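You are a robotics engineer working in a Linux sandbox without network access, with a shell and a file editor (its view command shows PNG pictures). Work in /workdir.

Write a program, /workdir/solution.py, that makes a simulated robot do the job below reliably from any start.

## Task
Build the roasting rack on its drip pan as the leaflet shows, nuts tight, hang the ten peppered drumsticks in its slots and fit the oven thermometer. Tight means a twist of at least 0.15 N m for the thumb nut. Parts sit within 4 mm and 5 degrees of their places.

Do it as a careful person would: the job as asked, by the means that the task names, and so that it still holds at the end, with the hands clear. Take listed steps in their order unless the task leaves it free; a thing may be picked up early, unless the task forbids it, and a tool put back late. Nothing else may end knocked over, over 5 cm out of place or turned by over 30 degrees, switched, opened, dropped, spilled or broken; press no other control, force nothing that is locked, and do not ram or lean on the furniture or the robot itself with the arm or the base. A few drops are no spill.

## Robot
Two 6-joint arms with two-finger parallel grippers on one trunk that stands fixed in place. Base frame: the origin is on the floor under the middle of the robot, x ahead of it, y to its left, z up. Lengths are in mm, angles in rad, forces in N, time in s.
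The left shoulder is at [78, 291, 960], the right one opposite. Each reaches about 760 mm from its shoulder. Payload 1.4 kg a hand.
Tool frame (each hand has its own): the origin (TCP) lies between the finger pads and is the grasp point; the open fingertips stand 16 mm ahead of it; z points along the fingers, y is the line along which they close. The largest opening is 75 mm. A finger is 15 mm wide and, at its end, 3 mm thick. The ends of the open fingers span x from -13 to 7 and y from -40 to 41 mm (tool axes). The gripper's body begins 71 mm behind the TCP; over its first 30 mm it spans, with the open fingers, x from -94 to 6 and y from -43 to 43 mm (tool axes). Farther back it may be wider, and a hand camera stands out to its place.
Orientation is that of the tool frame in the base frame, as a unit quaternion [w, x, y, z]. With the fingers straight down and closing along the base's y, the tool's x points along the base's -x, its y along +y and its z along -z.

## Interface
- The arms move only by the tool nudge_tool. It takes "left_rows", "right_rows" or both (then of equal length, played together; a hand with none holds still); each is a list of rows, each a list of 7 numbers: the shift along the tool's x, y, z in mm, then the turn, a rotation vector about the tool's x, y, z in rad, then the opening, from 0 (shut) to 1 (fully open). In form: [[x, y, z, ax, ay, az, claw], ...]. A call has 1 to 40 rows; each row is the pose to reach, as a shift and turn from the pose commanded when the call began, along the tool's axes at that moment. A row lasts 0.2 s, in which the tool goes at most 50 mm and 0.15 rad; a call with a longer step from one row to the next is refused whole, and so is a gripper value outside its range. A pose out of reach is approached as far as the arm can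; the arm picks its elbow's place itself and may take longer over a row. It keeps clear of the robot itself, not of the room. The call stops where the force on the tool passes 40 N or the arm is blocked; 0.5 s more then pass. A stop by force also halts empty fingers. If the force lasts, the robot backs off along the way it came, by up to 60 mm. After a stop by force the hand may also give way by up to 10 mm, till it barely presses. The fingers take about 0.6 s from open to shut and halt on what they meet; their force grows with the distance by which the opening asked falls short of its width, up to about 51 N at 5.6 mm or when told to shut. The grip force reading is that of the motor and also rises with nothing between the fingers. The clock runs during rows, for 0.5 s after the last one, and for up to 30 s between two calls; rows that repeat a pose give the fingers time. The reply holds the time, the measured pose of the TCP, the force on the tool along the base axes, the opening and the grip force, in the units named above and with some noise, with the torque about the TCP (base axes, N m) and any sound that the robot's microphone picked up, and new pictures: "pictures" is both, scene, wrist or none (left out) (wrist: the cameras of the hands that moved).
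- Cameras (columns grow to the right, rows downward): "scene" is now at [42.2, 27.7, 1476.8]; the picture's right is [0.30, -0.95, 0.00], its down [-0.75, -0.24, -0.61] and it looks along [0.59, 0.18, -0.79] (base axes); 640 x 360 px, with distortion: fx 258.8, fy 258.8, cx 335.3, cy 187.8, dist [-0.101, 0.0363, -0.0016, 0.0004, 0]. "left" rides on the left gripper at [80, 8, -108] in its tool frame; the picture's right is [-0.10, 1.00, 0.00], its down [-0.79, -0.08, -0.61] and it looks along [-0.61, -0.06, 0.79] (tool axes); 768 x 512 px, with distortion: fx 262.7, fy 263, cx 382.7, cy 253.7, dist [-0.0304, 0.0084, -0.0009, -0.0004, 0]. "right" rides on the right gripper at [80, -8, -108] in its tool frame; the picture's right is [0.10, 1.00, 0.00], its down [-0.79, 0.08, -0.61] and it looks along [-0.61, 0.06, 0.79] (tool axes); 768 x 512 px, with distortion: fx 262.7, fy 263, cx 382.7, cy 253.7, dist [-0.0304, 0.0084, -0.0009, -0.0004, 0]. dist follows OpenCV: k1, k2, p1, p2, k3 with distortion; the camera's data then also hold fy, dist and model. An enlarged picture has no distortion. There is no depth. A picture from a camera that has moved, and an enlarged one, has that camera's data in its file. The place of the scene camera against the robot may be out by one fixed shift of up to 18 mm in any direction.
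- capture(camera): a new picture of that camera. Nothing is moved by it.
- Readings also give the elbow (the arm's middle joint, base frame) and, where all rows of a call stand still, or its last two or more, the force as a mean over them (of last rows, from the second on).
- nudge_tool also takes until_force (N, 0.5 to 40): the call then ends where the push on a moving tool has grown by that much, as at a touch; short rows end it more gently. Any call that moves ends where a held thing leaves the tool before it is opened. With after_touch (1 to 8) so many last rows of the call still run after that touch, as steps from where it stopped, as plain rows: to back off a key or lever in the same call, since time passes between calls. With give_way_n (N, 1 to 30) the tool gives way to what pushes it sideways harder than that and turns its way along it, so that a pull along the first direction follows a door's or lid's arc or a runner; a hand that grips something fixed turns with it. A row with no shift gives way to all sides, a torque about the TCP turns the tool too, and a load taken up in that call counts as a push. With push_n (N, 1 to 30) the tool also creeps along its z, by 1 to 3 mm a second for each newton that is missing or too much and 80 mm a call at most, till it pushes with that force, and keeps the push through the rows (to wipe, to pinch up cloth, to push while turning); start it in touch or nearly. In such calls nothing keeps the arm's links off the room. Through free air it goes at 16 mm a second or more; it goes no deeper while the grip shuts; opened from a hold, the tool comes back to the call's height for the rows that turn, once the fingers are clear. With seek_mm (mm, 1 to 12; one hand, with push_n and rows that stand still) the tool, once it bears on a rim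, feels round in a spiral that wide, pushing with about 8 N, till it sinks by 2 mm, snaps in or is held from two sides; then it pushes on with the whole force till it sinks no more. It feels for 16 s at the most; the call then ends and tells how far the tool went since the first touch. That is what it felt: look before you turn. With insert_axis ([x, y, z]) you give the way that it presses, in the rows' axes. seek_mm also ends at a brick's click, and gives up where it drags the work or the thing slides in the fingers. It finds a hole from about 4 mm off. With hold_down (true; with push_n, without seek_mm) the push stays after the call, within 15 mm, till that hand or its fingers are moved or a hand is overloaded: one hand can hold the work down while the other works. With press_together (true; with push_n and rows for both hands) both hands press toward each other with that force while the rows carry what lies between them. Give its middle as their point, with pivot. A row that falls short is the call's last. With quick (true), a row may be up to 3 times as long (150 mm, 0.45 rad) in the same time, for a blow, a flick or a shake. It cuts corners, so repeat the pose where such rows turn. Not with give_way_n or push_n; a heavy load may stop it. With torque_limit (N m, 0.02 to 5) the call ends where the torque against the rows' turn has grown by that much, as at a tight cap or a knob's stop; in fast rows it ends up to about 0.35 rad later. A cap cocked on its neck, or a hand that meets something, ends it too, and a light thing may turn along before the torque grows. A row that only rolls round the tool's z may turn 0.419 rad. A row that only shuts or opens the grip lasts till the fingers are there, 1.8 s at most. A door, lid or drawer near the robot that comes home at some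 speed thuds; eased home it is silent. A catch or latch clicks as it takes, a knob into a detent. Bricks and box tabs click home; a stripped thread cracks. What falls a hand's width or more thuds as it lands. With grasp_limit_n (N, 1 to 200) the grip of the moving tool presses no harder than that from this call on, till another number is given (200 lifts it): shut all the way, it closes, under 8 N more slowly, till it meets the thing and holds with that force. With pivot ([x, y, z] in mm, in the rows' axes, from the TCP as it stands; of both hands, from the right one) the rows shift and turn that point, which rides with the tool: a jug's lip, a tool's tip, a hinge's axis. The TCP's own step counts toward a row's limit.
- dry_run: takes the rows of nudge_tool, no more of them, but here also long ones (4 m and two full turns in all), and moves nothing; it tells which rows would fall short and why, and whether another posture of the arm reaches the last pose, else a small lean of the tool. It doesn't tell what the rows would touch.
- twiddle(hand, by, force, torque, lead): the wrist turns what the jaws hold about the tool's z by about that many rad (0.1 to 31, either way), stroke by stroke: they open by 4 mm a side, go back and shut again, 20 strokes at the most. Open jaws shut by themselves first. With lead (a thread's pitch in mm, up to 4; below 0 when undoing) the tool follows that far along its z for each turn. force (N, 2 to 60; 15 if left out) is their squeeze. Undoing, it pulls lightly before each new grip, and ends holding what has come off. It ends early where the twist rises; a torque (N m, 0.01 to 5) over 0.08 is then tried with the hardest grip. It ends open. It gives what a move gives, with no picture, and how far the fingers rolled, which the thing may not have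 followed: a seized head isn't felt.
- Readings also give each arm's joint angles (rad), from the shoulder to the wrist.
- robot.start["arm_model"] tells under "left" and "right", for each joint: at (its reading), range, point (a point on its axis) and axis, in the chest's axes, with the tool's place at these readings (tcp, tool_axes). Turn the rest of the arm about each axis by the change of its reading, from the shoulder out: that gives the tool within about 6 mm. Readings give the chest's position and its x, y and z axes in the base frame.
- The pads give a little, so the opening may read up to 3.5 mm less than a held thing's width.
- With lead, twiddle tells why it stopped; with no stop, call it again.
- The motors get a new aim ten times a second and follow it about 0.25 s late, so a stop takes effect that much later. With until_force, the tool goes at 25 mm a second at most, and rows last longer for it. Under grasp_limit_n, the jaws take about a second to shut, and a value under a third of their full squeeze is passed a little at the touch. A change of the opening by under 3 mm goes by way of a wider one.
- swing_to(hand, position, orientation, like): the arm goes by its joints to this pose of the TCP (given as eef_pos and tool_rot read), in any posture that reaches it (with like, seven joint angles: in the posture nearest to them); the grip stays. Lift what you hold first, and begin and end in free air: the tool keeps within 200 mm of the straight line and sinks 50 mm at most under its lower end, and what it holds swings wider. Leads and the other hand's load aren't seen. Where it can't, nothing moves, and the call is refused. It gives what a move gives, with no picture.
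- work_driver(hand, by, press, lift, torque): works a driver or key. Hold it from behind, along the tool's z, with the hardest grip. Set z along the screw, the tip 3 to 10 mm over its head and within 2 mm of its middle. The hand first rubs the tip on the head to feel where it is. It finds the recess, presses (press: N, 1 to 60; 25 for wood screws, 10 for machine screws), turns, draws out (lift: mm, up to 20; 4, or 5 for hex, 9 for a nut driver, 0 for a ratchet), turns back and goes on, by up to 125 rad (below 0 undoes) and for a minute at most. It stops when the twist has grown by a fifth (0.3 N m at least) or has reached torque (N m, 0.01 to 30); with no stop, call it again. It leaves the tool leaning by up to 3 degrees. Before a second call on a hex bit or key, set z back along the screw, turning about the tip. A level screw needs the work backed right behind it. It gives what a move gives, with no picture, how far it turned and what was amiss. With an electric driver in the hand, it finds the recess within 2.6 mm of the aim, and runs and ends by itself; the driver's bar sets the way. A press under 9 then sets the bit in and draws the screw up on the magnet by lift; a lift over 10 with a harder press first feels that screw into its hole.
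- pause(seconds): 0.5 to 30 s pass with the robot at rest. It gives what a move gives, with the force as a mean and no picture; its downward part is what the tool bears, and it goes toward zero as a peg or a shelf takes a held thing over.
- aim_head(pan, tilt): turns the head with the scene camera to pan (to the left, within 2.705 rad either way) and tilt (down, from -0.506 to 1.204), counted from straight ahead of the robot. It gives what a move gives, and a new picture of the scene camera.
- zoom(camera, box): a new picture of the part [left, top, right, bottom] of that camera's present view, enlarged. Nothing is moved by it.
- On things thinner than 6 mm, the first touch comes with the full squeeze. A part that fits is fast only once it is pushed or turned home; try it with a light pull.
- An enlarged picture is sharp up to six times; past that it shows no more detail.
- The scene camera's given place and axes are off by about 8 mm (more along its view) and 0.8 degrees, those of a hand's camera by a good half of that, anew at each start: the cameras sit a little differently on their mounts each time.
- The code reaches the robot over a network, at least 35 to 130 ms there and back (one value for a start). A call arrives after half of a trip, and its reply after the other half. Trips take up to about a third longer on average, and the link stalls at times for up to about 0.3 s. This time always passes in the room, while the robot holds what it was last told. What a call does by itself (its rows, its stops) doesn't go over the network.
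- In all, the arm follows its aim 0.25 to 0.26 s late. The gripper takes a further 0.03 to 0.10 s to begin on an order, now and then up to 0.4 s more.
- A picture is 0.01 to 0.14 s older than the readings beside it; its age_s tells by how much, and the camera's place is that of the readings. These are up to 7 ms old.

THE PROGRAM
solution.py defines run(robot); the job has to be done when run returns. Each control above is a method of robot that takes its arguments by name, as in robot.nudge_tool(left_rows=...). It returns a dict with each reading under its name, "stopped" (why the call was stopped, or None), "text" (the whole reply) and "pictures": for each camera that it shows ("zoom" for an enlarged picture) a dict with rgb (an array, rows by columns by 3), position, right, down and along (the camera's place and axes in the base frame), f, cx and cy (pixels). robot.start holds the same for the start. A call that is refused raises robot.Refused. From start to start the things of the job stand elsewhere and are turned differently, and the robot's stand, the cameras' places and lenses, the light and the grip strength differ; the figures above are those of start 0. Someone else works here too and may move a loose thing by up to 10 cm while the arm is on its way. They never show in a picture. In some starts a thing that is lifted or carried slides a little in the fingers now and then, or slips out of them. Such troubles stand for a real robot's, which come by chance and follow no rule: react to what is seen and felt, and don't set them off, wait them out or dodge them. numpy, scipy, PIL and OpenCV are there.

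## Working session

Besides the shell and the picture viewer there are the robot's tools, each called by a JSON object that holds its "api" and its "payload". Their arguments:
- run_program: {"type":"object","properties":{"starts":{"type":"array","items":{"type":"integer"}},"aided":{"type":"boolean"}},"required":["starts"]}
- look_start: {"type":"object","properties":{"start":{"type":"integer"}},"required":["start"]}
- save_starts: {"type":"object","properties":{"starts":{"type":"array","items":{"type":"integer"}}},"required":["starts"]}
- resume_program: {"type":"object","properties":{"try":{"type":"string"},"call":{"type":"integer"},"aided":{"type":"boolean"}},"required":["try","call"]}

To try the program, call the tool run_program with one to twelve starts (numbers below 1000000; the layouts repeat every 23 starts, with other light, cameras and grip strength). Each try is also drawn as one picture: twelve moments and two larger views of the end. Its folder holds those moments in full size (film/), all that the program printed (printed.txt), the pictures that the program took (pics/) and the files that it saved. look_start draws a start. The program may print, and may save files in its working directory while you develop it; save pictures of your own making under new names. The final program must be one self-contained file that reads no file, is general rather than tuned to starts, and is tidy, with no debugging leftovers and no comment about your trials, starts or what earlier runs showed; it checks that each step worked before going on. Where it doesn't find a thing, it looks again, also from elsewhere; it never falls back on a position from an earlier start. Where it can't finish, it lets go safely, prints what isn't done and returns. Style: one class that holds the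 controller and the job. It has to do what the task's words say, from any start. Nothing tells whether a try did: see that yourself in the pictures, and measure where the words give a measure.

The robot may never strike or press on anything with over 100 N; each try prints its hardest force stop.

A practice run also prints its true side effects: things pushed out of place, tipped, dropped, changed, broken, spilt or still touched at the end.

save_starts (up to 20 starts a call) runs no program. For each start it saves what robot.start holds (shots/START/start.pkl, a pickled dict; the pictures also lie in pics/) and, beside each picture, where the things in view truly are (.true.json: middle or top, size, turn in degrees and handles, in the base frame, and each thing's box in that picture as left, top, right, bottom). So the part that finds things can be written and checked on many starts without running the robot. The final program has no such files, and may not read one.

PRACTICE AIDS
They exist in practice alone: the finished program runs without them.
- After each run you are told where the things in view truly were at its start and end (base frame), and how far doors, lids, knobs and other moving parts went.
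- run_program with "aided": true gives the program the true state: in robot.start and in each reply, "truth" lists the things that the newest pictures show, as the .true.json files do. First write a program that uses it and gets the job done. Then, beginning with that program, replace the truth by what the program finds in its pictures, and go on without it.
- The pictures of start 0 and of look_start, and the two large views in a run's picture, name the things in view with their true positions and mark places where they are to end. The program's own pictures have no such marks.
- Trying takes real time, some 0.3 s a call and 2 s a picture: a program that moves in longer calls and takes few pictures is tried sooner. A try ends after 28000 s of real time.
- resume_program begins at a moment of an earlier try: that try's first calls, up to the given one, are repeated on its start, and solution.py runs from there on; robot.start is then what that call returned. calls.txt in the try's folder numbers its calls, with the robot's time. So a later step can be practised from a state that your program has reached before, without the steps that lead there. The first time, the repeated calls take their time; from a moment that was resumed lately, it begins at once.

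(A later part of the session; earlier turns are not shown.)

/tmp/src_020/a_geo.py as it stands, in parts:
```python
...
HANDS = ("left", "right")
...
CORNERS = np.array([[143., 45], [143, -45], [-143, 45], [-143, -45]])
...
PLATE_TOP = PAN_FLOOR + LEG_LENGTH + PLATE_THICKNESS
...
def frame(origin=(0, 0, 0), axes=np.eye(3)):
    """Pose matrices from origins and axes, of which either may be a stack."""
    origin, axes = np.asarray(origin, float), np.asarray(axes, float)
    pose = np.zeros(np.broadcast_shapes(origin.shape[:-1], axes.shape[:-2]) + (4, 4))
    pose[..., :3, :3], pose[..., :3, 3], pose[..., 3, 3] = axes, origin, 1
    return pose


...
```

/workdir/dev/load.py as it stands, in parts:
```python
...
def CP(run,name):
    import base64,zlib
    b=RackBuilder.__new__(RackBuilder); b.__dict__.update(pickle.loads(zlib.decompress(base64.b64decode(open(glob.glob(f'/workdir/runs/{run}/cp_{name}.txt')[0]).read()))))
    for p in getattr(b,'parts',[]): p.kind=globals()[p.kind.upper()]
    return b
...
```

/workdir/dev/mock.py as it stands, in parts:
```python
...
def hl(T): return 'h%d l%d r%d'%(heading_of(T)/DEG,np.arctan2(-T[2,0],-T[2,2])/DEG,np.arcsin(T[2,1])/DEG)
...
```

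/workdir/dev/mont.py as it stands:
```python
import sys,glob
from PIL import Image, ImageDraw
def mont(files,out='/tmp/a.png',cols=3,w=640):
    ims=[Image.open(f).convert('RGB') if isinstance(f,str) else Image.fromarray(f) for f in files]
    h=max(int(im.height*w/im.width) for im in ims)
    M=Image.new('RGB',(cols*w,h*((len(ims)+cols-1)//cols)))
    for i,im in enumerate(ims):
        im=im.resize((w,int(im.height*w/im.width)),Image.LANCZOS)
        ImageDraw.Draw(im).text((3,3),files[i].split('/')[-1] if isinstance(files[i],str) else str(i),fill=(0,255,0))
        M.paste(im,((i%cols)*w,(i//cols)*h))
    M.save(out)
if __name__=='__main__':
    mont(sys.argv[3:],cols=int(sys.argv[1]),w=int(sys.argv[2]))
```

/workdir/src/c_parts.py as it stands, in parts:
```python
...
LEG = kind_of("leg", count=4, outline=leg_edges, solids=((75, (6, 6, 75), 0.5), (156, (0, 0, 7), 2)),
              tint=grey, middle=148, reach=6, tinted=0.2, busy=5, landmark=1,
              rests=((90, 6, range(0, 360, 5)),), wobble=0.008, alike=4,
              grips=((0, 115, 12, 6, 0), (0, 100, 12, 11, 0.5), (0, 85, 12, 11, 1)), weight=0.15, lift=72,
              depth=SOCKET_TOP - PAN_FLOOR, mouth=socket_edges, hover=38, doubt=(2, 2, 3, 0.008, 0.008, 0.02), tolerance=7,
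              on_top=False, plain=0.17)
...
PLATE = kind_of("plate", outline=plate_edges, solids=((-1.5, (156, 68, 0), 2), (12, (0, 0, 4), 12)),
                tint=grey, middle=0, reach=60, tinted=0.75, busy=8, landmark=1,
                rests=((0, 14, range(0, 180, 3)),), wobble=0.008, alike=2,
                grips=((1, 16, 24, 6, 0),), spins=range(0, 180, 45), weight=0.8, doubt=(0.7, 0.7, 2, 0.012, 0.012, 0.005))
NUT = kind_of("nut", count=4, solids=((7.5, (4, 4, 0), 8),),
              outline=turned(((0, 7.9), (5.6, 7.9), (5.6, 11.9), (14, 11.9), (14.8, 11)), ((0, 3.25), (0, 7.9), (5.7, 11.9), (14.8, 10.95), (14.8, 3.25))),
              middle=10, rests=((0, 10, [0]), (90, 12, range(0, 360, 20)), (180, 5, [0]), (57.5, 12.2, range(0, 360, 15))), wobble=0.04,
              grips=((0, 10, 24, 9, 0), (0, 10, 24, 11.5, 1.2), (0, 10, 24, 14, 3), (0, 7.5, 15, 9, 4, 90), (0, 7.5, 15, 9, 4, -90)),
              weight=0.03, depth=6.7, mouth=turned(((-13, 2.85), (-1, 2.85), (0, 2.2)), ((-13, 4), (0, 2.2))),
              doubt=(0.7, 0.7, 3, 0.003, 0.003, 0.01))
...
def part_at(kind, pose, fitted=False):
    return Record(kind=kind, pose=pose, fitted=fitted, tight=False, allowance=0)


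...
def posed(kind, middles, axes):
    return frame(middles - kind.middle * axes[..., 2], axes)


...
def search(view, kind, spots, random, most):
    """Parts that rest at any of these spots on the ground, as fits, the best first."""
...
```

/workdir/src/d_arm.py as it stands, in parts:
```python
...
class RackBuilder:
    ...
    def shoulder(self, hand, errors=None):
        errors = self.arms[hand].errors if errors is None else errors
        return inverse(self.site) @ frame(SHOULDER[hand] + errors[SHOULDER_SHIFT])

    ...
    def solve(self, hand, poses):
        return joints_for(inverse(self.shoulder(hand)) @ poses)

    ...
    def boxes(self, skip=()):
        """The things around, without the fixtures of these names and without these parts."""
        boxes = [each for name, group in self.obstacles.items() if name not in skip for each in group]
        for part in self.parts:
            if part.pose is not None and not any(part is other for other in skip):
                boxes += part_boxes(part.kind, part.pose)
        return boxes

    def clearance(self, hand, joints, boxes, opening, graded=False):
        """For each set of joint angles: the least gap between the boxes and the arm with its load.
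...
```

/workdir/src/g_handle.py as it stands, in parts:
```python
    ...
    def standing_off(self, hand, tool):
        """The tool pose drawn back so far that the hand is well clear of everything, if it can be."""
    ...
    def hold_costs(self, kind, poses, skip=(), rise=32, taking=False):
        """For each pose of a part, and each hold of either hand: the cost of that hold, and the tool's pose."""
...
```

```bash
cd /workdir/dev; grep -h -B1 "robot's body" ../runs/0[12]*/log.txt | cut -c1-200 | head -40; cat > t96.py <<'E'
from load import *
import mock
b=CP('020_start50','plate'); b.random=np.random.default_rng(0)
print(b.site[:3,3],[ (k,len(v)) for k,v in b.obstacles.items()])
nut=part_at(NUT,posed(NUT,np.array([-194.1,-85.6,749.7]),np.eye(3))); b.parts.append(nut)
for c in CORNERS[:3]: b.parts.append(part_at(NUT,frame((*c,PLATE_TOP)),True))
(c,),(T,)=b.hold_costs(NUT,nut.pose[None],(nut,),taking=True)
n=len(NUT.holds.costs)
for k in np.argsort(c)[:12]:
    h=HANDS[k//n]; j=b.solve(h,T[k]); print(h,k%n,'%.1f'%c[k],mock.hl(T[k]),j,'robot gap',b.clearance(h,j[None],b.obstacles['robot'],40), 'off',b.clearance(h,b.solve(h,b.standing_off(h,T[k]))[None],b.boxes(),40))
E
python t96.py
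```

```text
[41 87s] CHECKPOINT ready 41
[42 92s]   ! nudge_tool None ["right hand out of reach, approached as far as the arm can: row 18 (row 18: the arm would meet the robot's body; short by 10.0 mm and 0.052 rad)"]
--
[536 967s] PICK right nut [-185.8 -452.6  751.6] t12 y-144 at 10.0 d9 h-118 l39 r5 -> [143.  45. 913.] t0 h29 l50 r0
[537 973s]   ! nudge_tool ["right hand out of reach, approached as far as the arm can: row 9 (row 9: the arm would meet the robot's body; short by 2.0 mm and 0.14 rad)"]
--
[540 974s]   close True [-182.9 -448.4  754.6] t17 y-136
[542 980s]   ! nudge_tool ["right hand out of reach, approached as far as the arm can: row 4 (row 4: the arm would meet the robot's body; short by 2.0 mm and 0.087 rad)"]
[544 982s]   ! nudge_tool ["right hand out of reach, approached as far as the arm can: row 1 (row 1: the arm would meet the robot's body; short by 3.0 mm and 0.105 rad)"]
[546 983s]   ! nudge_tool ["right hand out of reach, approached as far as the arm can: row 1 (row 1: the arm would meet the robot's body; short by 3.0 mm and 0.122 rad)"]
[548 985s]   ! nudge_tool ["right hand out of reach, approached as far as the arm can: row 1 (row 1: the arm would meet the robot's body; short by 3.0 mm and 0.105 rad)"]
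--
[1064 1946s]   close True [-203.2 -412.6  759.4] t88 y-157
[1065 1949s]   ! nudge_tool ["right hand out of reach, approached as far as the arm can: row 1 (row 1: the arm would meet the robot's body; short by 7.0 mm and 0.017 rad)"]
--
[698 1544s] PICK right nut [-194.1  -85.6  749.7] t1 y131 at 10.0 d14 h115 l-10 r0 -> [-143.  -45.  913.] t0 h-59 l-9 r0
[700 1556s]   ! nudge_tool ["right hand out of reach, approached as far as the arm can: row 4 (row 4: the arm would meet the robot's body; short by 12.0 mm and 0.07 rad)"]
[700 1556s] RECOVER <run_path>.Trouble: the right arm was stopped: it cannot get there ['insist', 'fit_with_checkpoints', 'fit', 'fit', 'push_in', 'bring', 'pick_up', 'pick_up', 'travel', 'follow', 's
[702 1558s]   ! nudge_tool ["right hand out of reach, approached as far as the arm can: row 1 (row 1: the arm would meet the robot's body; short by 4.0 mm and 0.017 rad)"]
--
[588 1302s]   close True [-182.6 -335.5  753.5] t0 y76
[589 1307s]   ! nudge_tool ["right hand out of reach, approached as far as the arm can: row 4 (row 4: the arm would meet the robot's body; short by 10.0 mm and 0.0 rad)"]
[421.43  88.62   0.  ] [('robot', 2), ('pan', 5), ('sockets', 4), ('holders', 4), ('leaflet', 1), ('ground', 2)]
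left 0 inf h0 l0 r0 [-0.93  0.71  1.8   0.64 -0.   -0.93] robot gap [-6.03] off [-17.9]
left 1 inf h0 l9 r0 [-1.    0.63  1.92  0.49 -0.15 -0.99] robot gap [-26.45] off [-30.8]
left 2 inf h0 l20 r0 [-1.07  0.57  2.04  0.36 -0.3  -1.04] robot gap [-43.66] off [-52.34]
left 3 inf h0 l29 r0 [-1.15  0.54  2.13  0.24 -0.47 -1.09] robot gap [-57.14] off [-70.08]
left 4 inf h0 l40 r0 [-1.23  0.54  2.2   0.13 -0.65 -1.14] robot gap [-66.49] off [-83.59]
left 5 inf h0 l50 r0 [-1.31  0.58  2.25  0.02 -0.83 -1.18] robot gap [-71.42] off [-92.55]
left 6 inf h0 l59 r0 [-1.39  0.64  2.27 -0.09 -1.02 -1.21] robot gap [-73.94] off [-96.78]
left 7 inf h0 l70 r0 [-1.45  0.73  2.28 -0.2  -1.2  -1.22] robot gap [-93.17] off [-104.85]
left 8 inf h0 l80 r0 [-1.5   0.84  2.29 -0.39 -1.38 -1.16] robot gap [-113.13] off [-143.02]
left 9 inf h0 l90 r0 [-1.53  1.25  2.27 -1.95 -1.53  0.  ] robot gap [-124.23] off [-162.3]
left 10 inf h0 l100 r0 [-1.55  1.64  1.68 -3.18 -1.39  1.43] robot gap [-126.57] off [-168.27]
left 11 inf h0 l110 r0 [-1.55  1.77  1.52 -3.21 -1.22  1.49] robot gap [-125.96] off [-169.31]
```

```bash
cd /workdir; python - <<'E'
import glob,re
rows={}
for f in sorted(glob.glob('runs/01[478]_*/log.txt')+glob.glob('runs/020_*/log.txt')):
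    s=int(re.search(r'start(\d+)',f).group(1)); L=open(f).read().split('\n')
    n=[l for l in L if 'stock nut' in l][:1]; t=[l for l in L if 'stock therm' in l][:1]
    fmt=lambda l:' '.join('(%d,%d t%s)'%(float(a),float(b),c) for a,b,c in re.findall(r'\[ *(-?[\d.]+) +(-?[\d.]+) +[\d.]+ *\] t(\d+)',l))
    rows.setdefault(s%23,[]).append('  %s N %s | T %s'%(f[5:-8],fmt(n[0]) if n else '-',fmt(t[0]) if t else '-'))
for k in sorted(rows):
    print(k); print('\n'.join(rows[k]))
E
```

```text
0
  014_start23 N - | T (185,-417 t162)
  017_start23 N (-153,-324 t1) (72,-399 t1) (-30,-501 t1) | T (185,-417 t162)
  020_start46 N (73,-397 t1) (-153,-322 t1) (-29,-499 t1) (-68,-448 t90) | T (184,-416 t162)
1
  014_start24 N (135,-315 t1) (81,-337 t1) (-19,-475 t1) (-87,-493 t0) | T (201,-374 t89)
  017_start24 N (135,-315 t1) (80,-337 t1) (-87,-493 t0) (-20,-475 t0) | T (201,-375 t89)
2
  018_start48 N (41,-494 t1) (-32,-435 t2) (81,-452 t2) (-168,-462 t1) | T (168,-341 t65)
3
  014_start26 N - | T (145,-340 t64)
  018_start49 N (58,-474 t180) (-192,-291 t41) (-193,-352 t1) | T (150,-340 t70)
4
  017_start27 N - | T (213,145 t77)
  020_start50 N (197,-351 t0) (145,-418 t57) (-194,-85 t1) (-31,-466 t1) | T 
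5
  014_start28 N (67,-303 t1) (-143,-326 t0) (-58,-443 t1) (201,-373 t0) | T (-200,-574 t179)
  017_start28 N (-142,-326 t1) (67,-303 t1) (-62,-439 t1) (201,-373 t0) | T (-200,-575 t179)
  020_start51 N (69,-302 t1) (-140,-325 t1) (-54,-444 t2) | T (-199,-573 t179)
6
  014_start29 N (-5,-497 t1) (-78,-410 t1) (100,-474 t1) (-67,-467 t0) | T (174,-353 t90)
  018_start52 N (-2,-496 t1) (102,-473 t1) (-65,-466 t1) (-76,-408 t1) | T (176,-352 t90)
7
  014_start30 N - | T (-83,-356 t74)
  017_start30 N (166,-328 t1) (-21,-486 t1) (88,-477 t2) | T (-83,-355 t75)
  020_start53 N (90,-475 t2) (-19,-485 t1) (168,-327 t1) (-178,-410 t178) | T (-87,-354 t90)
8
  017_start31 N - | T (179,-487 t180)
  018_start54 N (-14,-492 t0) (138,-435 t1) (85,-421 t1) (-12,-452 t1) | T (180,-487 t180)
  020_start77 N (-14,-492 t0) (85,-421 t2) (146,-441 t1) (-12,-452 t2) | T (180,-487 t180)
9
  014_start32 N - | T 
  017_start32 N - | T 
  020_start55 N (-115,-294 t1) (2,-496 t1) (-152,-477 t0) (-73,-434 t2) | T (288,-220 t155)
10
  017_start33 N (89,-394 t1) (-45,-491 t1) (-179,-450 t1) | T (290,-449 t180)
  020_start56 N - | T (292,-449 t180)
11
  014_start34 N - | T (-195,-416 t93)
  018_start57 N (-46,-298 t1) (-105,-434 t2) (-182,-308 t1) | T (-195,-416 t92)
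12
  014_start35 N (-110,-486 t0) (-21,-491 t0) (-116,-396 t2) | T (-152,-282 t91)
  017_start35 N (-109,-487 t1) (-21,-491 t0) (-116,-396 t1) | T (-152,-282 t91)
  020_start58 N - | T (-151,-282 t91)
13
  018_start59 N (105,-310 t1) (-65,-380 t2) (113,-458 t1) (-155,-455 t1) | T (7,-534 t179)
14
  014_start37 N - | T (-144,-364 t64)
  018_start60 N (100,-315 t1) (199,-302 t0) (207,-369 t0) (-109,-434 t1) | T (-141,-363 t64)
15
  018_start61 N (0,-474 t0) (-61,-493 t1) (126,-459 t1) | T (52,-297 t91)
16
  014_start39 N - | T (302,-422 t87)
  017_start39 N (77,-320 t1) (-130,-481 t1) (-3,-399 t2) (64,-460 t1) | T (301,-422 t88)
  020_start62 N (79,-319 t1) (-129,-480 t1) (-1,-399 t1) (65,-458 t1) | T (301,-420 t89)
17
  017_start40 N (-79,-302 t1) (-85,-439 t1) (-191,-328 t1) | T (181,-360 t160)
  020_start63 N (-77,-300 t1) (-83,-438 t2) (-190,-327 t1) (178,-419 t1) | T (184,-359 t160)
18
  014_start41 N - | T (191,-188 t92)
  017_start41 N - | T (192,-188 t92)
  020_start64 N (130,-306 t1) (124,-438 t1) (-4,-433 t2) (-122,-406 t1) | T (193,-186 t93)
19
  018_start65 N (-101,-491 t1) (81,-482 t1) (-39,-435 t2) (-182,-387 t1) | T (170,-318 t70)
  020_start88 N (-103,-491 t0) (80,-482 t1) (-40,-435 t2) (-183,-387 t1) | T (156,-310 t65)
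20
  018_start20 N (-156,-488 t0) (-76,-466 t0) (-182,-356 t1) | T (129,-532 t179)
21
  018_start21 N (63,-298 t1) (57,-493 t1) (133,-424 t1) | T (-159,-378 t89)
22
  018_start22 N (65,-335 t1) (-83,-343 t1) (-181,-472 t1) (182,-336 t43) | T (135,-420 t65)
```

```bash
cd /workdir/dev; cat > t96.py <<'E'
from load import *
import mock
b=CP('020_start50','plate'); b.random=np.random.default_rng(0)
print(b.shoulder('left')[:3,3],b.shoulder('right')[:3,3])
full=list(b.parts)
for name,parts in (('empty',[p for p in full if p.kind not in(LEG,PLATE)]),('legs',[p for p in full if p.kind not in(PLATE,)]),('full',full)):
  for xy in ((-194,-86),(-194,0),(-190,-150),(-190,-220),(-194,100)):
    nut=part_at(NUT,posed(NUT,np.array([*xy,749.7]),np.eye(3))); b.parts=parts+[nut]
    (c,),(T,)=b.hold_costs(NUT,nut.pose[None],(nut,),taking=True)
    n=len(NUT.holds.costs); print(name,xy,np.isfinite(c).sum())
    for k in np.argsort(c)[:2]:
        h=HANDS[k//n]; j=b.solve(h,T[k])
        if np.isfinite(c[k]): print('    ',h,k%n,'%.1f'%c[k],mock.hl(T[k]),j,'robot gap',b.clearance(h,j[None],b.obstacles['robot'],40), 'off',b.clearance(h,b.solve(h,b.standing_off(h,T[k]))[None],b.boxes(),40))
E
python t96.py; grep -E "PICK|close" ../runs/020_start63/log.txt | awk -F'[][ ]' '$2>=580 && $2<=640' | cut -c1-200
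```

```text
[-382.21  222.76  960.14] [-379.32 -380.67  965.97]
empty (-194, -86) 17
     left 2 2.1 h-150 l20 r0 [-0.97  0.64  1.91  0.62  0.35  1.65] robot gap [18.28] off [24.21]
     left 1 2.1 h-135 l9 r0 [-1.06  0.63  1.92  0.54  0.17  1.29] robot gap [9.1] off [14.05]
empty (-194, 0) 15
     right 1 2.3 h165 l9 r0 [ 1.15  0.83  1.58  0.77 -0.17 -1.73] robot gap [8.85] off [13.05]
     right 2 2.3 h165 l20 r0 [ 1.07  0.86  1.51  0.85 -0.34 -1.82] robot gap [22.07] off [24.78]
empty (-190, -150) 27
     left 1 2.1 h-165 l9 r0 [-1.13  0.8   1.6   0.77  0.17  1.76] robot gap [12.54] off [16.75]
     right 1 2.3 h150 l9 r0 [ 0.92  0.47  2.23  0.46 -0.17 -1.69] robot gap [10.23] off [14.]
empty (-190, -220) 9
     left 1 2.0 h-165 l9 r0 [-1.19  1.04  1.14  0.98  0.17  1.69] robot gap [12.35] off [16.57]
     left 37 2.4 h-165 l9 r0 [-1.19  1.03  1.14  0.99  0.17  1.69] robot gap [12.77] off [16.98]
empty (-194, 100) 26
     left 0 1.9 h-30 l0 r0 [-0.57  0.39  2.36  0.38 -0.   -0.05] robot gap [10.07] off [10.07]
     right 2 2.4 h135 l20 r0 [ 1.17  1.12  1.    0.88 -0.32 -1.16] robot gap [19.37] off [25.49]
legs (-194, -86) 4
     left 1 2.7 h-165 l9 r0 [-1.06  0.63  1.92  0.64  0.17  1.83] robot gap [8.71] off [14.19]
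     left 37 3.3 h-165 l9 r0 [-1.06  0.62  1.92  0.64  0.17  1.83] robot gap [9.13] off [14.61]
legs (-194, 0) 0
legs (-190, -150) 25
     left 1 2.1 h-165 l9 r0 [-1.13  0.8   1.6   0.77  0.17  1.76] robot gap [12.54] off [16.75]
     right 1 2.3 h150 l9 r0 [ 0.92  0.47  2.23  0.46 -0.17 -1.69] robot gap [10.23] off [14.]
legs (-190, -220) 9
     left 1 2.0 h-165 l9 r0 [-1.19  1.04  1.14  0.98  0.17  1.69] robot gap [12.35] off [16.57]
     left 37 2.4 h-165 l9 r0 [-1.19  1.03  1.14  0.99  0.17  1.69] robot gap [12.77] off [16.98]
legs (-194, 100) 4
     right 1 2.9 h180 l9 r0 [ 1.22  1.22  0.8   1.18 -0.16 -1.92] robot gap [16.2] off [20.04]
     right 37 3.1 h180 l9 r0 [ 1.22  1.22  0.79  1.19 -0.16 -1.92] robot gap [16.63] off [19.66]
full (-194, -86) 0
full (-194, 0) 0
full (-190, -150) 19
     left 1 2.1 h-165 l9 r0 [-1.13  0.8   1.6   0.77  0.17  1.76] robot gap [12.54] off [16.75]
     left 2 2.4 h-150 l20 r0 [-1.05  0.8   1.6   0.74  0.35  1.57] robot gap [22.11] off [13.54]
full (-190, -220) 9
     left 1 2.0 h-165 l9 r0 [-1.19  1.04  1.14  0.98  0.17  1.69] robot gap [12.35] off [16.57]
     left 37 2.4 h-165 l9 r0 [-1.19  1.03  1.14  0.99  0.17  1.69] robot gap [12.77] off [16.98]
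full (-194, 100) 3
     right 1 3.0 h180 l9 r0 [ 1.22  1.22  0.8   1.18 -0.16 -1.92] robot gap [16.2] off [9.58]
     right 37 4.0 h180 l9 r0 [ 1.22  1.22  0.79  1.19 -0.16 -1.92] robot gap [16.63] off [8.15]
[583 1296s] PICK right nut [-180.4 -329.8  750.3] t1 y112 at 10.0 d9 h26 l19 r0 -> [-143.   45.  913.] t0 h59 l20 r0
[588 1302s]   close True [-182.6 -335.5  753.5] t0 y76
[593 1312s] PICK right nut [-182.6 -335.5  753.5] t0 y76 at 10.0 d9 h-33 l20 r0 -> [-143.   45.  913.] t0 h59 l20 r0
[596 1317s]   close True [-182.7 -330.2  752.6] t0 y-54
```

```bash
cd /workdir/src; wc -l *.py; cat a_geo.py b_vis.py
```

```text
   285 a_geo.py
   196 b_vis.py
   450 c_parts.py
   291 d_arm.py
   246 e_look.py
   234 f_find.py
   406 g_handle.py
   130 h_job.py
     4 z_run.py
  2242 total
"""Builds the drumstick roaster: legs, plate, thumb nuts, drumsticks and thermometer.

All places are kept in the site frame, which goes with the drip pan: its origin lies on the floor
under the pan's middle, x runs along the pan away from the robot and z points up.
Lengths are in mm, angles in rad.
Every hand picture is matched to the edges of the kit, which keeps a model of each arm's errors
up to date; moves are planned through that model against boxes that stand for the things around.
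"""
from contextlib import suppress
from types import SimpleNamespace as Record

import cv2
import numpy as np
from scipy.sparse.csgraph import dijkstra
from scipy.spatial.transform import Rotation

DEG = np.pi / 180
UP = np.array([0., 0., 1.])
HANDS = ("left", "right")

# The arm: six joints, mirrored so that both arms share one set of equations.
MIRROR = {"left": -1, "right": 1}
SHOULDER = {"left": np.array([60., 300., 960.]), "right": np.array([60., -300., 960.])}
JOINT_AXES = (2, 1, 1, 1, 0, 2)
JOINT_OFFSETS = np.array([[0, 0, 0], [20, 0, 0], [0, 0, 264], [-60, 0, 245], [0, 0, 74], [0, 0, 0.]])
TOOL_OFFSET = np.array([44, 0, 166.3])
FOREARM, FOREARM_BEND = np.hypot(60, 245), np.arctan2(60, 245)
JOINT_LOW = np.array([-2.583, -1.535, FOREARM_BEND + 0.2, -1.535, -1.535, -2.059])
JOINT_HIGH = np.array([2.583, 2.059, 3.054, 1.535, 1.535, 2.059])
LINK_MASSES = ((1, 1.47, (0, 0, 132)), (2, 0.98, (-30, 0, 122)), (3, 0.47, (0, 0, 37)),
               (4, 0.4, (0, 0, 20)), (5, 0.5, (5, 0, 85)))
FULL_OPENING, JAW_ROOM, REGRASP_COST = 75.0, 16.0, 1.5
CAMERA_PLACE, CAMERA_AXIS = np.array([80., 0, -108]), np.array([-0.61, 0, 0.79])

# The arm's errors, as (usual value, spread). Per joint, in degrees: offset, sag per N m, slack
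# that gravity takes up, slack behind the motor, and a part that changes from pose to pose.
# Then the shift of the shoulder, and the shift and turn of the camera on its mount.
ERROR_PRIOR = np.hstack([
    np.array([[0, -0.7, 0.7, 0.7, 0, 0], [1.0, 0.8, 0.8, 2.5, 1.5, 2.5]]) * DEG,
    np.array([[0, 0.07, -0.05, 0.5, 1, 0], [0, 0.02, 0.15, 0.3, 1.5, 0]]) * DEG,
    np.array([[0, 0, 0, 0.12, 0.15, 0.6], [0, 0, 0, 0.1, 0.25, 0.5]]) * DEG,
    np.array([[-0.14, -0.07, -0.03, -0.03, -0.1, -0.07], [0.04, 0.04, 0.03, 0.03, 0.04, 0.04]]) * DEG,
    np.array([[0, 0, 0, 0, 0, 0], [0.07, 0.06, 0.08, 0.12, 0.15, 0.2]]) * DEG,
    [[0, 0, 0], [14, 12, 7]],
    [[0, 0, 0], [4, 4, 4]],
    np.array([[0, 0, 0], [0.5, 0.5, 0.5]]) * DEG])
PASSING, SHOULDER_SHIFT, MOUNT = slice(24, 30), slice(30, 33), slice(33, 39)

# Postures for measuring them: degrees aside from the pan, reach, height, and the lean, roll and tilt of the hand.
VIEWPOINTS = np.array([[0, 330, 1010, 5, 0, 0], [25, 380, 990, 12, 55, 0], [-5, 330, 990, 5, -50, 0],
                       [15, 470, 985, 40, 10, 0], [30, 330, 980, 0, 20, 25], [0, 400, 985, 20, -10, -20]])
HEAD = np.array([20., 0, 1480])

# The kit.
TABLE_TOP, MAT_TOP, PAN_FLOOR, PAN_RIM, SOCKET_TOP = 740.0, 749.8, 754.0, 768.8, 779.1
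MAT_HALF, PAN_HALF, PLATE_HALF = (170, 440), (166.5, 92.5), (158, 70)
CORNERS = np.array([[143., 45], [143, -45], [-143, 45], [-143, -45]])
HOLES = np.c_[CORNERS, np.zeros(4)]
LEG_HALF, LEG_LENGTH, STUD_LENGTH = 6.0, 150.0, 16.0
PLATE_THICKNESS, BOSS_RADIUS, BOSS_HEIGHT = 3.0, 12.0, 27.0
PLATE_TOP = PAN_FLOOR + LEG_LENGTH + PLATE_THICKNESS
SLOTS, SLOT_SEAT = np.array([108., 54, 0, -54, -108]), 44.5
KNUCKLE, STEM_LENGTH = 8.0, 68.0
THREAD_LENGTH, THREAD_PITCH, NUT_OPENING = 6.3, 1.0, 42.0
TABLE = (-210, -590), (350, 520)
MAT_COLOUR = np.array([1.61, 1, 0.96])

# Turning a nut: the squeeze that runs it down and slips once it is seated, the squeeze that tests it,
# and the twist, in N m over the arm's own friction, that it must resist then.
RUNNING_SQUEEZE, TESTING_SQUEEZE, TIGHT_TWIST = 18, 36, 0.22
# The squeeze under which a drumstick swings straight.
LOOSE_SQUEEZE = 1.5
# The ground is taken to lie a little lower than it does, so that fingertips may brush it.
BRUSH, ATTEMPTS = 3.5, 8


def frame(origin=(0, 0, 0), axes=np.eye(3)):
    """Pose matrices from origins and axes, of which either may be a stack."""
    origin, axes = np.asarray(origin, float), np.asarray(axes, float)
    pose = np.zeros(np.broadcast_shapes(origin.shape[:-1], axes.shape[:-2]) + (4, 4))
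    pose[..., :3, :3], pose[..., :3, 3], pose[..., 3, 3] = axes, origin, 1
    return pose


def inverse(pose):
    return np.linalg.inv(pose)


def placed(pose, points):
    return np.asarray(points, float) @ np.swapaxes(pose[..., :3, :3], -1, -2) + pose[..., None, :3, 3]


def turn(vector):
    vector = np.array(vector, float)
    return Rotation.from_rotvec(vector.reshape(-1, 3)).as_matrix().reshape(vector.shape + (3,))


def turn_of(axes):
    return Rotation.from_matrix(axes).as_rotvec()


def spin(axis, angle):
    """Turns about the x, y or z axis."""
    i, j = (axis + 1) % 3, (axis + 2) % 3
    axes = np.zeros(np.shape(angle) + (3, 3))
    axes[..., axis, axis] = 1
    axes[..., i, i] = axes[..., j, j] = np.cos(angle)
    axes[..., j, i], axes[..., i, j] = np.sin(angle), -np.sin(angle)
    return axes


def shifted(pose, shift):
    return frame(pose[..., :3, 3] + shift, pose[..., :3, :3])


def nudged(pose, change):
    """The pose shifted, and turned about its own origin, along the outer axes."""
    return frame(pose[:3, 3] + change[:3], turn(change[3:6]) @ pose[:3, :3])


def difference(goal, pose):
    return np.r_[goal[:3, 3] - pose[:3, 3], turn_of(goal[:3, :3] @ pose[:3, :3].T)]


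def between(start, goal, count):
    change = difference(goal, start)
    return np.array([nudged(start, change * k / count) for k in range(1, count + 1)])


def pointing(heading, lean):
    """Tool axes with level jaws: the fingers point down, leant forward along the heading."""
    return spin(2, heading) @ spin(1, np.pi - np.asarray(lean))


def heading_of(tool):
    return np.arctan2(-tool[0, 1], tool[1, 1])


def lean_of(tool):
    return np.arctan2(-tool[2, 0], -tool[2, 2])


def unit(vectors):
    return vectors / np.maximum(np.linalg.norm(vectors, axis=-1, keepdims=True), 1e-9)


def grid(*values):
    return [column.ravel() for column in np.meshgrid(*values, indexing="ij")]


def eased(count):
    """Shares of a way that is gone in about this many rows, with a gentle start and end."""
    return np.r_[0.4, np.arange(1, count) + 0.2, count, count + 0.4] / (count + 0.4)


def over_pan(points):
    return (np.abs(points[..., :2]) < np.add(PAN_HALF, 15)).all(-1)


def link_frames(joints):
    """The frames of the six links and the tool, from the shoulder."""
    frames, pose = [], np.eye(4)
    for k in range(6):
        pose = pose @ frame(JOINT_OFFSETS[k], spin(JOINT_AXES[k], joints[..., k]))
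        frames.append(pose)
    return frames + [pose @ frame(TOOL_OFFSET)]


def joints_for(tool):
    """The joint angles for tool poses given from the shoulder; NaN where out of reach."""
    wrist = tool[..., :3, 3] - tool[..., :3, :3] @ TOOL_OFFSET
    swing = np.arctan2(wrist[..., 1], wrist[..., 0])
    axes = spin(2, -swing) @ tool[..., :3, :3]
    pitch = (np.arctan2(axes[..., 0, 2], axes[..., 2, 2]) + np.pi / 4) % (2 * np.pi) - np.pi / 4
    out = np.hypot(wrist[..., 0], wrist[..., 1]) - 20 - 74 * np.sin(pitch)
    height = wrist[..., 2] - 74 * np.cos(pitch)
    cosine = (out ** 2 + height ** 2 - 264 ** 2 - FOREARM ** 2) / (2 * 264 * FOREARM)
    bend = np.arccos(np.where(np.abs(cosine) <= 1, cosine, np.nan))
    upper = np.arctan2(out, height) - np.arctan2(FOREARM * np.sin(bend), 264 + FOREARM * cosine)
    elbow = bend + FOREARM_BEND
    return np.stack([swing, upper, elbow, pitch - upper - elbow, -np.arcsin(np.clip(axes[..., 1, 2], -1, 1)),
                     np.arctan2(axes[..., 1, 0], axes[..., 1, 1])], -1)


def joint_margin(joints):
    """How far the joints are from their ends; near full stretch, 100 mm of reach to spare count as 1 rad."""
    spare = 0.645 * ((joints[..., 2] - FOREARM_BEND) ** 2 - 0.04)
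    return np.nan_to_num(np.minimum(np.minimum(joints - JOINT_LOW, JOINT_HIGH - joints).min(-1), spare), nan=-1)


def gravity_torques(joints, load):
    frames = link_frames(joints)
    torques = np.zeros(joints.shape)
    for link, mass, centre in LINK_MASSES + ((6, load, (0, 0, 0)),):
        centre = placed(frames[link], [centre])[..., 0, :]
        for k in range(min(link, 5) + 1):
            moment = np.cross(centre - frames[k][..., :3, 3], -9.81e-3 * mass * UP)
            torques[..., k] += (moment * frames[k][..., :3, JOINT_AXES[k]]).sum(-1)
    return torques


def friction_play(torques):
    """How far each joint trails its command while it moves."""
    return np.array([3, 4.5, 6, 8, 8, 7]) * 1e-3 + np.abs(torques) * np.array([0, 0.9, 0.9, 1.5, 0, 0]) * 1e-3


def load_lead(joints, load):
    """How far a load pulls each joint from its command."""
    return (gravity_torques(joints, 0) - gravity_torques(joints, load)) / np.array([150, 150, 130, 80, 40, 40])


def balls_along(start, end, radius, count):
    return np.c_[np.linspace(start, end, count), np.full(count, radius)]


def gripper_balls(hand, opening):
    """Balls (x, y, z, radius) that fill the hand, in the tool frame."""
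    balls = []
    for z, thickness, back, count in ((14, 3.4, -5, 3), (8, 4, -10, 3), (2, 5, -16, 4), (-5, 7, -22, 4),
                                      (-13, 9, -29, 4), (-22, 13, -37, 4), (-33, 18, -50, 4), (-52, 32, -92, 4)):
        radius = thickness / 2
        for y in (-opening / 2 - radius, opening / 2 + radius):
            balls.append(balls_along((6 - radius, y, z), (back + radius, y, z), radius, count))
    balls += [balls_along((-80, y, -84), (-8, y, -84), 17, 4) for y in (-30, 0, 30)]
    balls += [balls_along((-44, 0, -112), (-44, 0, -166), 32, 3), balls_along((-4, 0, -120), (64, 0, -120), 9, 6),
              [[85, -8 * MIRROR[hand], -116, 17]]]
    return np.vstack(balls)


ARM_BALLS = ((2, balls_along((-55, 0, 30), (-60, 0, 245), 42, 5)),
             (3, np.array([[0, 0, 37, 38], [-58, 0, 74, 40], [-20, 0, 74, 36]])))


def box(pose, half, radius=0.0):
    """An obstacle: a box of these half sizes, swollen by a radius."""
    extent = np.abs(pose[:3, :3]) @ half + radius
    return Record(into=inverse(pose), half=np.array(half, float), radius=radius, low=pose[:3, 3] - extent, high=pose[:3, 3] + extent)


def corners_of(low, high):
    return np.array(grid(*zip(low, high)), float).T


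def block(low, high, pose=np.eye(4)):
    low, high = np.array(low, float), np.array(high, float)
    return box(pose @ frame((low + high) / 2), (high - low) / 2)


def robot_boxes(chest):
    """The trunk and the neck, from a pose midway between the shoulders."""
    return [box(chest @ frame((-60, 0, -260)), (150, 380, 270)), box(chest @ frame((-60, 0, 240)), (90, 60, 400))]


def pan_boxes():
    x, y = PAN_HALF
    return ([block((-x, -y, TABLE_TOP), (x, y, PAN_FLOOR))]
            + [block((-x, side - 2, TABLE_TOP), (x, side + 2, PAN_RIM)) for side in (2 - y, y - 2)]
            + [block((end - 2, -y, TABLE_TOP), (end + 2, y, PAN_RIM)) for end in (2 - x, x - 2)])


def distances(points, boxes, most=75.0):
    """From each point, of a list or a stack of lists, to the nearest box."""
    nearest = np.full(points.shape[:-1], most)
    lists = points.reshape(-1, *points.shape[-2:])
    low, high = lists.min(0, initial=1e4) - most, lists.max(0, initial=-1e4) + most
    for each in boxes:
        near = ((high > each.low) & (low < each.high)).all(1)
        if near.any():
            excess = np.abs(points[..., near, :] @ each.into[:3, :3].T + each.into[:3, 3]) - each.half
            outside, deepest = np.maximum(excess, 0), np.maximum(np.maximum(excess[..., 0], excess[..., 1]), excess[..., 2])
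            gap = np.sqrt(np.einsum("...i,...i", outside, outside)) + np.minimum(deepest, 0) - each.radius
            nearest[..., near] = np.minimum(nearest[..., near], gap)
    return nearest


def in_sight(eye, points, boxes):
    """Which points no box hides from the eye."""
    if not len(boxes):
        return np.ones(len(points), bool)
    into, reach = np.array([each.into for each in boxes]), np.array([[each.half + each.radius] for each in boxes])
    start = placed(into, [eye])
    span = placed(into, points) - start + 1e-9
    first, second = (-reach - start) / span, (reach - start) / span
    enter, leave = np.minimum(first, second).max(2), np.maximum(first, second).min(2)
    return ~((enter < leave) & (leave > 0) & (enter < 1 - 4 / np.linalg.norm(span, axis=2))).any(0)

# Edges are arrays of rows (x, y, z, and the edge's direction there).

def line_edges(start, end, count):
    start, end = np.array(start, float), np.array(end, float)
    along = (np.arange(count)[:, None] + 0.5) / count
    return np.hstack([start + (end - start) * along, np.tile((end - start) / np.linalg.norm(end - start), (count, 1))])


def polygon_edges(corners, z, step):
    corners = np.c_[corners, np.full(len(corners), z)]
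    return np.vstack([line_edges(a, b, max(1, round(np.linalg.norm(b - a) / step)))
                      for a, b in zip(corners, np.roll(corners, -1, 0))])


def arc_edges(centre, radius, angles):
    outward = np.c_[np.cos(angles), np.sin(angles), np.zeros(len(angles))]
    return np.hstack([centre + radius * outward, np.cross(UP, outward)])


def ring_edges(centre, radius, count):
    return arc_edges(centre, radius, np.arange(count) * 2 * np.pi / count)


def rectangle_edges(centre, half, step, rounding=0):
    """The anticlockwise outline of a level rectangle."""
    edges = []
    for k in range(4):
        a, b = half if k % 2 == 0 else half[::-1]
        side = [line_edges((a, rounding - b, 0), (a, b - rounding, 0), max(2, round(2 * (b - rounding) / step)))]
        if rounding:
            side.append(arc_edges((a - rounding, b - rounding, 0), rounding, np.array([15, 45, 75]) * DEG))
        edges.append(edges_at(frame(centre, spin(2, k * np.pi / 2)), np.vstack(side)))
    return np.vstack(edges)


def edges_at(pose, edges):
    return np.concatenate([placed(pose, edges[:, :3]), edges[:, 3:] @ np.swapaxes(pose[..., :3, :3], -1, -2)], -1)


def faces(eye, edges):
    """For an anticlockwise level outline: where the wall under it faces the eye."""
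    return ((eye - edges[:, :3]) * np.cross(edges[:, 3:], UP)).sum(1) > 0


def plate_outline(step):
    """The plate's top face, with its middle at the origin."""
    side = [(-158, -70)]
    for x in SLOTS[::-1]:
        side += [(x - 13.5, -70), (x - 9, -62), (x - 9, -34), (x + 9, -34), (x + 9, -62), (x + 13.5, -70)]
    side = np.array(side + [(158, -70)])
    return polygon_edges(np.vstack([side, -side]), 0, step)


def camera_pose(picture):
    axes = np.array([picture["right"], picture["down"], picture["along"]], float).T
    return frame(picture["position"], Rotation.from_matrix(axes).as_matrix())


def make_view(picture, pose, gains=1.0):
    """An undistorted picture with its camera, and a soft copy with these gains on its colours."""
    image, focal = np.ascontiguousarray(picture["rgb"]), picture["f"]
    centre = np.array([picture["cx"], picture["cy"]]) - 0.5
    if picture.get("dist") is not None:
        ideal = np.array([[focal, 0, centre[0]], [0, focal, centre[1]], [0, 0, 1]])
        lens = ideal.copy()
        lens[1, 1] = picture.get("fy", focal)
        image = cv2.undistort(image, lens, np.array(picture["dist"], float), None, ideal)
    return Record(image=image, soft=cv2.GaussianBlur(image * np.float32(gains), (0, 0), 0.8), focal=focal, centre=centre,
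                  pose=pose, scale=max(1, focal / 263) ** 0.7, mask=np.zeros(image.shape[:2], np.uint8))


def project(view, points):
    local = (points - view.pose[:3, 3]) @ view.pose[:3, :3]
    return view.centre + view.focal * local[..., :2] / np.maximum(local[..., 2:], 1e-3)


def sample(image, pixels):
    flat = np.clip(pixels, -9, 9999).reshape(-1, 2).astype(np.float32)
    rows = np.resize(flat, (len(flat) // 1000 + 1, 1000, 2))
    values = cv2.remap(image, rows, None, cv2.INTER_LINEAR, borderMode=cv2.BORDER_REPLICATE)
    return values.reshape((-1,) + image.shape[2:])[:len(flat)].reshape(pixels.shape[:-1] + image.shape[2:])


def in_view(view, pixels, border=3):
    height, width = view.image.shape[:2]
    inside = ((pixels > border) & (pixels < np.array([width, height]) - 1 - border)).all(-1)
    return inside if view.mask is None else inside & (sample(view.mask, pixels) == 0)


def project_edges(view, edges):
    """The pixels of edges, and unit normals that point to their right as seen in the picture."""
    pixels = project(view, edges[..., :3])
    along = project(view, edges[..., :3] + 0.3 * edges[..., 3:]) - pixels
    return pixels, unit(along)[..., ::-1] * [-1, 1]


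def thinned(view, edges):
    """The edges in view, without those that crowd together in the picture."""
    pixels = project(view, edges[:, :3])
    first = np.unique(pixels // 5, axis=0, return_index=True)[1]
    return edges[first[in_view(Record(image=view.image, mask=None), pixels[first], -40)]]


def match_edges(view, edges, reach):
    """For each edge, the strongest step in colour within reach of it."""
    reach = np.ceil(reach * view.scale)
    pixels, normals = project_edges(view, edges)
    seen = in_view(view, pixels, reach + 2)
    offsets = np.arange(-reach - 1, reach + 1.01, 0.5)
    across = pixels[:, None] + offsets[:, None] * normals[:, None]
    profile = sum(sample(view.soft, across + k * normals[:, None, ::-1] * [1, -1]) for k in (-1.5, 0, 1.5)) / 3
    steps, offsets = np.linalg.norm(profile[:, 2:] - profile[:, :-2], axis=2), offsets[1:-1]
    best = np.clip(np.argmax(steps * np.exp(-0.5 * (offsets / reach) ** 2), 1), 1, len(offsets) - 2)
    before, peak, after = (steps[np.arange(len(best)), best + k] for k in (-1, 0, 1))
    offset = offsets[best] + 0.5 * np.clip(0.5 * (before - after) / np.minimum(before - 2 * peak + after, -1e-6), -1, 1)
    return pixels + normals * offset[:, None], normals, seen, seen & (peak > 4) & (np.abs(offset) < reach - 0.5)


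def fit_edges(views, shape, spread, reaches=(6, 3, 2), start=None):
    """Finds the parameters at which shape(parameters, view) lies on the edges in the views.

    The spread is that of the parameters about zero, as deviations or as a covariance."""
    spread = np.asarray(spread, float)
    covariance = spread if spread.ndim == 2 else np.diag(spread ** 2)
    prior, probes = np.linalg.inv(covariance), np.diag(np.sqrt(np.diag(covariance)) * 1e-3)
    values = np.zeros(len(prior)) if start is None else np.array(start, float)
    for reach in reaches:
        matches = [match_edges(view, shape(values, view), reach) for view in views]

        def misses(at):
            return np.concatenate([((project(view, shape(at, view)[:, :3]) - pixels) * normals).sum(1)[found] / view.scale
                                   for view, (pixels, normals, _, found) in zip(views, matches)])

        miss = misses(values)
        slopes = np.array([(misses(values + probe) - miss) / probe.sum() for probe in probes]).T
        step = np.zeros(len(values))
        for width in np.geomspace(reach / 2, max(0.3, reach / 6), 6):
            weights = 1 / (1 + ((miss + slopes @ step) / width) ** 2) / (0.1 + len(miss) / 200)
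            information = slopes.T @ (slopes * weights[:, None])
            step = -np.linalg.solve(information + prior, slopes.T @ (weights * miss) + prior @ values)
        values = values + step
    hits = int((np.abs(miss + slopes @ step) < 0.9).sum())
    return Record(values=values, covariance=np.linalg.inv(information + prior), hits=hits,
                  share=hits / max(1, sum(match[2].sum() for match in matches)))


def redness(view):
    """A picture that is light on the mat, and dark on wood, which is more yellow, and on grey."""
    return 500 * np.clip(cv2.GaussianBlur(np.log(view.soft + 10) @ np.float32([1, -2, 1]), (0, 0), 1), 0.1, 0.3)[..., None]


def finger_edges(opening):
    """The outline of both fingers as the hand's camera sees it, in the tool frame."""
    edges = np.vstack([line_edges((6.3, 2.3, 15), (7, 7.4, -14.4), 10)[:-1], line_edges((7, 7.4, -14.4), (8.2, 23.5, -54.7), 12)[1:-3],
                       line_edges((7, 0.25, 14.8), (-5.6, -0.3, 16.2), 4), line_edges((-5.6, -0.3, 16.2), (-41, 1.2, -25), 14)[1:],
                       [[6.1, 1.8, 15.4, 0, 1, 0]]]) + [0, opening / 2, 0, 0, 0, 0]
    return np.vstack([edges, edges * [1, -1, 1, 1, -1, 1]])


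def edge_field(image, blur):
    """Where a picture has steps in colour, and their direction as a doubled angle."""
    down, across = np.gradient(image, axis=(0, 1))
    strength = (down ** 2 + across ** 2).sum(2) + 64
    field = np.dstack([(across ** 2 - down ** 2).sum(2) / strength, 2 * (across * down).sum(2) / strength])
    return cv2.GaussianBlur(field, (0, 0), blur)


def edge_scores(view, field, edges):
    """For stacks of edges: how much of each stack lies along steps in colour."""
    scores = []
    for part in np.array_split(edges, len(edges) // 2000 + 1):
        pixels, normals = project_edges(view, part)
        doubled = np.stack([normals[..., 0] ** 2 - normals[..., 1] ** 2, 2 * normals[..., 0] * normals[..., 1]], -1)
        scores.append(((sample(field, pixels) * doubled).sum(-1) * in_view(view, pixels)).mean(-1))
    return np.concatenate(scores)


def level_search(view, image, edges, stages):
    """The shift and turn on the level that lay some edges best on the steps in an image.

    A stage is: a step in place, a step in angle, how many steps are tried each way in x, y and angle, and a blur."""
    best = np.eye(4)
    for shift, angle, counts, blur in stages:
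        x, y, yaw = grid(*(np.arange(-count, count + 1) for count in counts))
        poses = best @ frame(shift * np.c_[x, y, 0 * x], spin(2, angle * yaw))
        best = poses[np.argmax(edge_scores(view, edge_field(image, blur), edges_at(poses, edges)))]
    return best


def cover(mask, view, centres, radii):
    """Marks what these balls hide."""
    depths = (centres - view.pose[:3, 3]) @ view.pose[:3, 2]
    for pixel, radius in zip(project(view, centres[depths > 0]), (view.focal * radii / np.maximum(depths, 30))[depths > 0]):
        cv2.circle(mask, tuple(int(v) for v in np.clip(pixel, -5000, 5000)), int(radius), 255, -1)
    return mask
```

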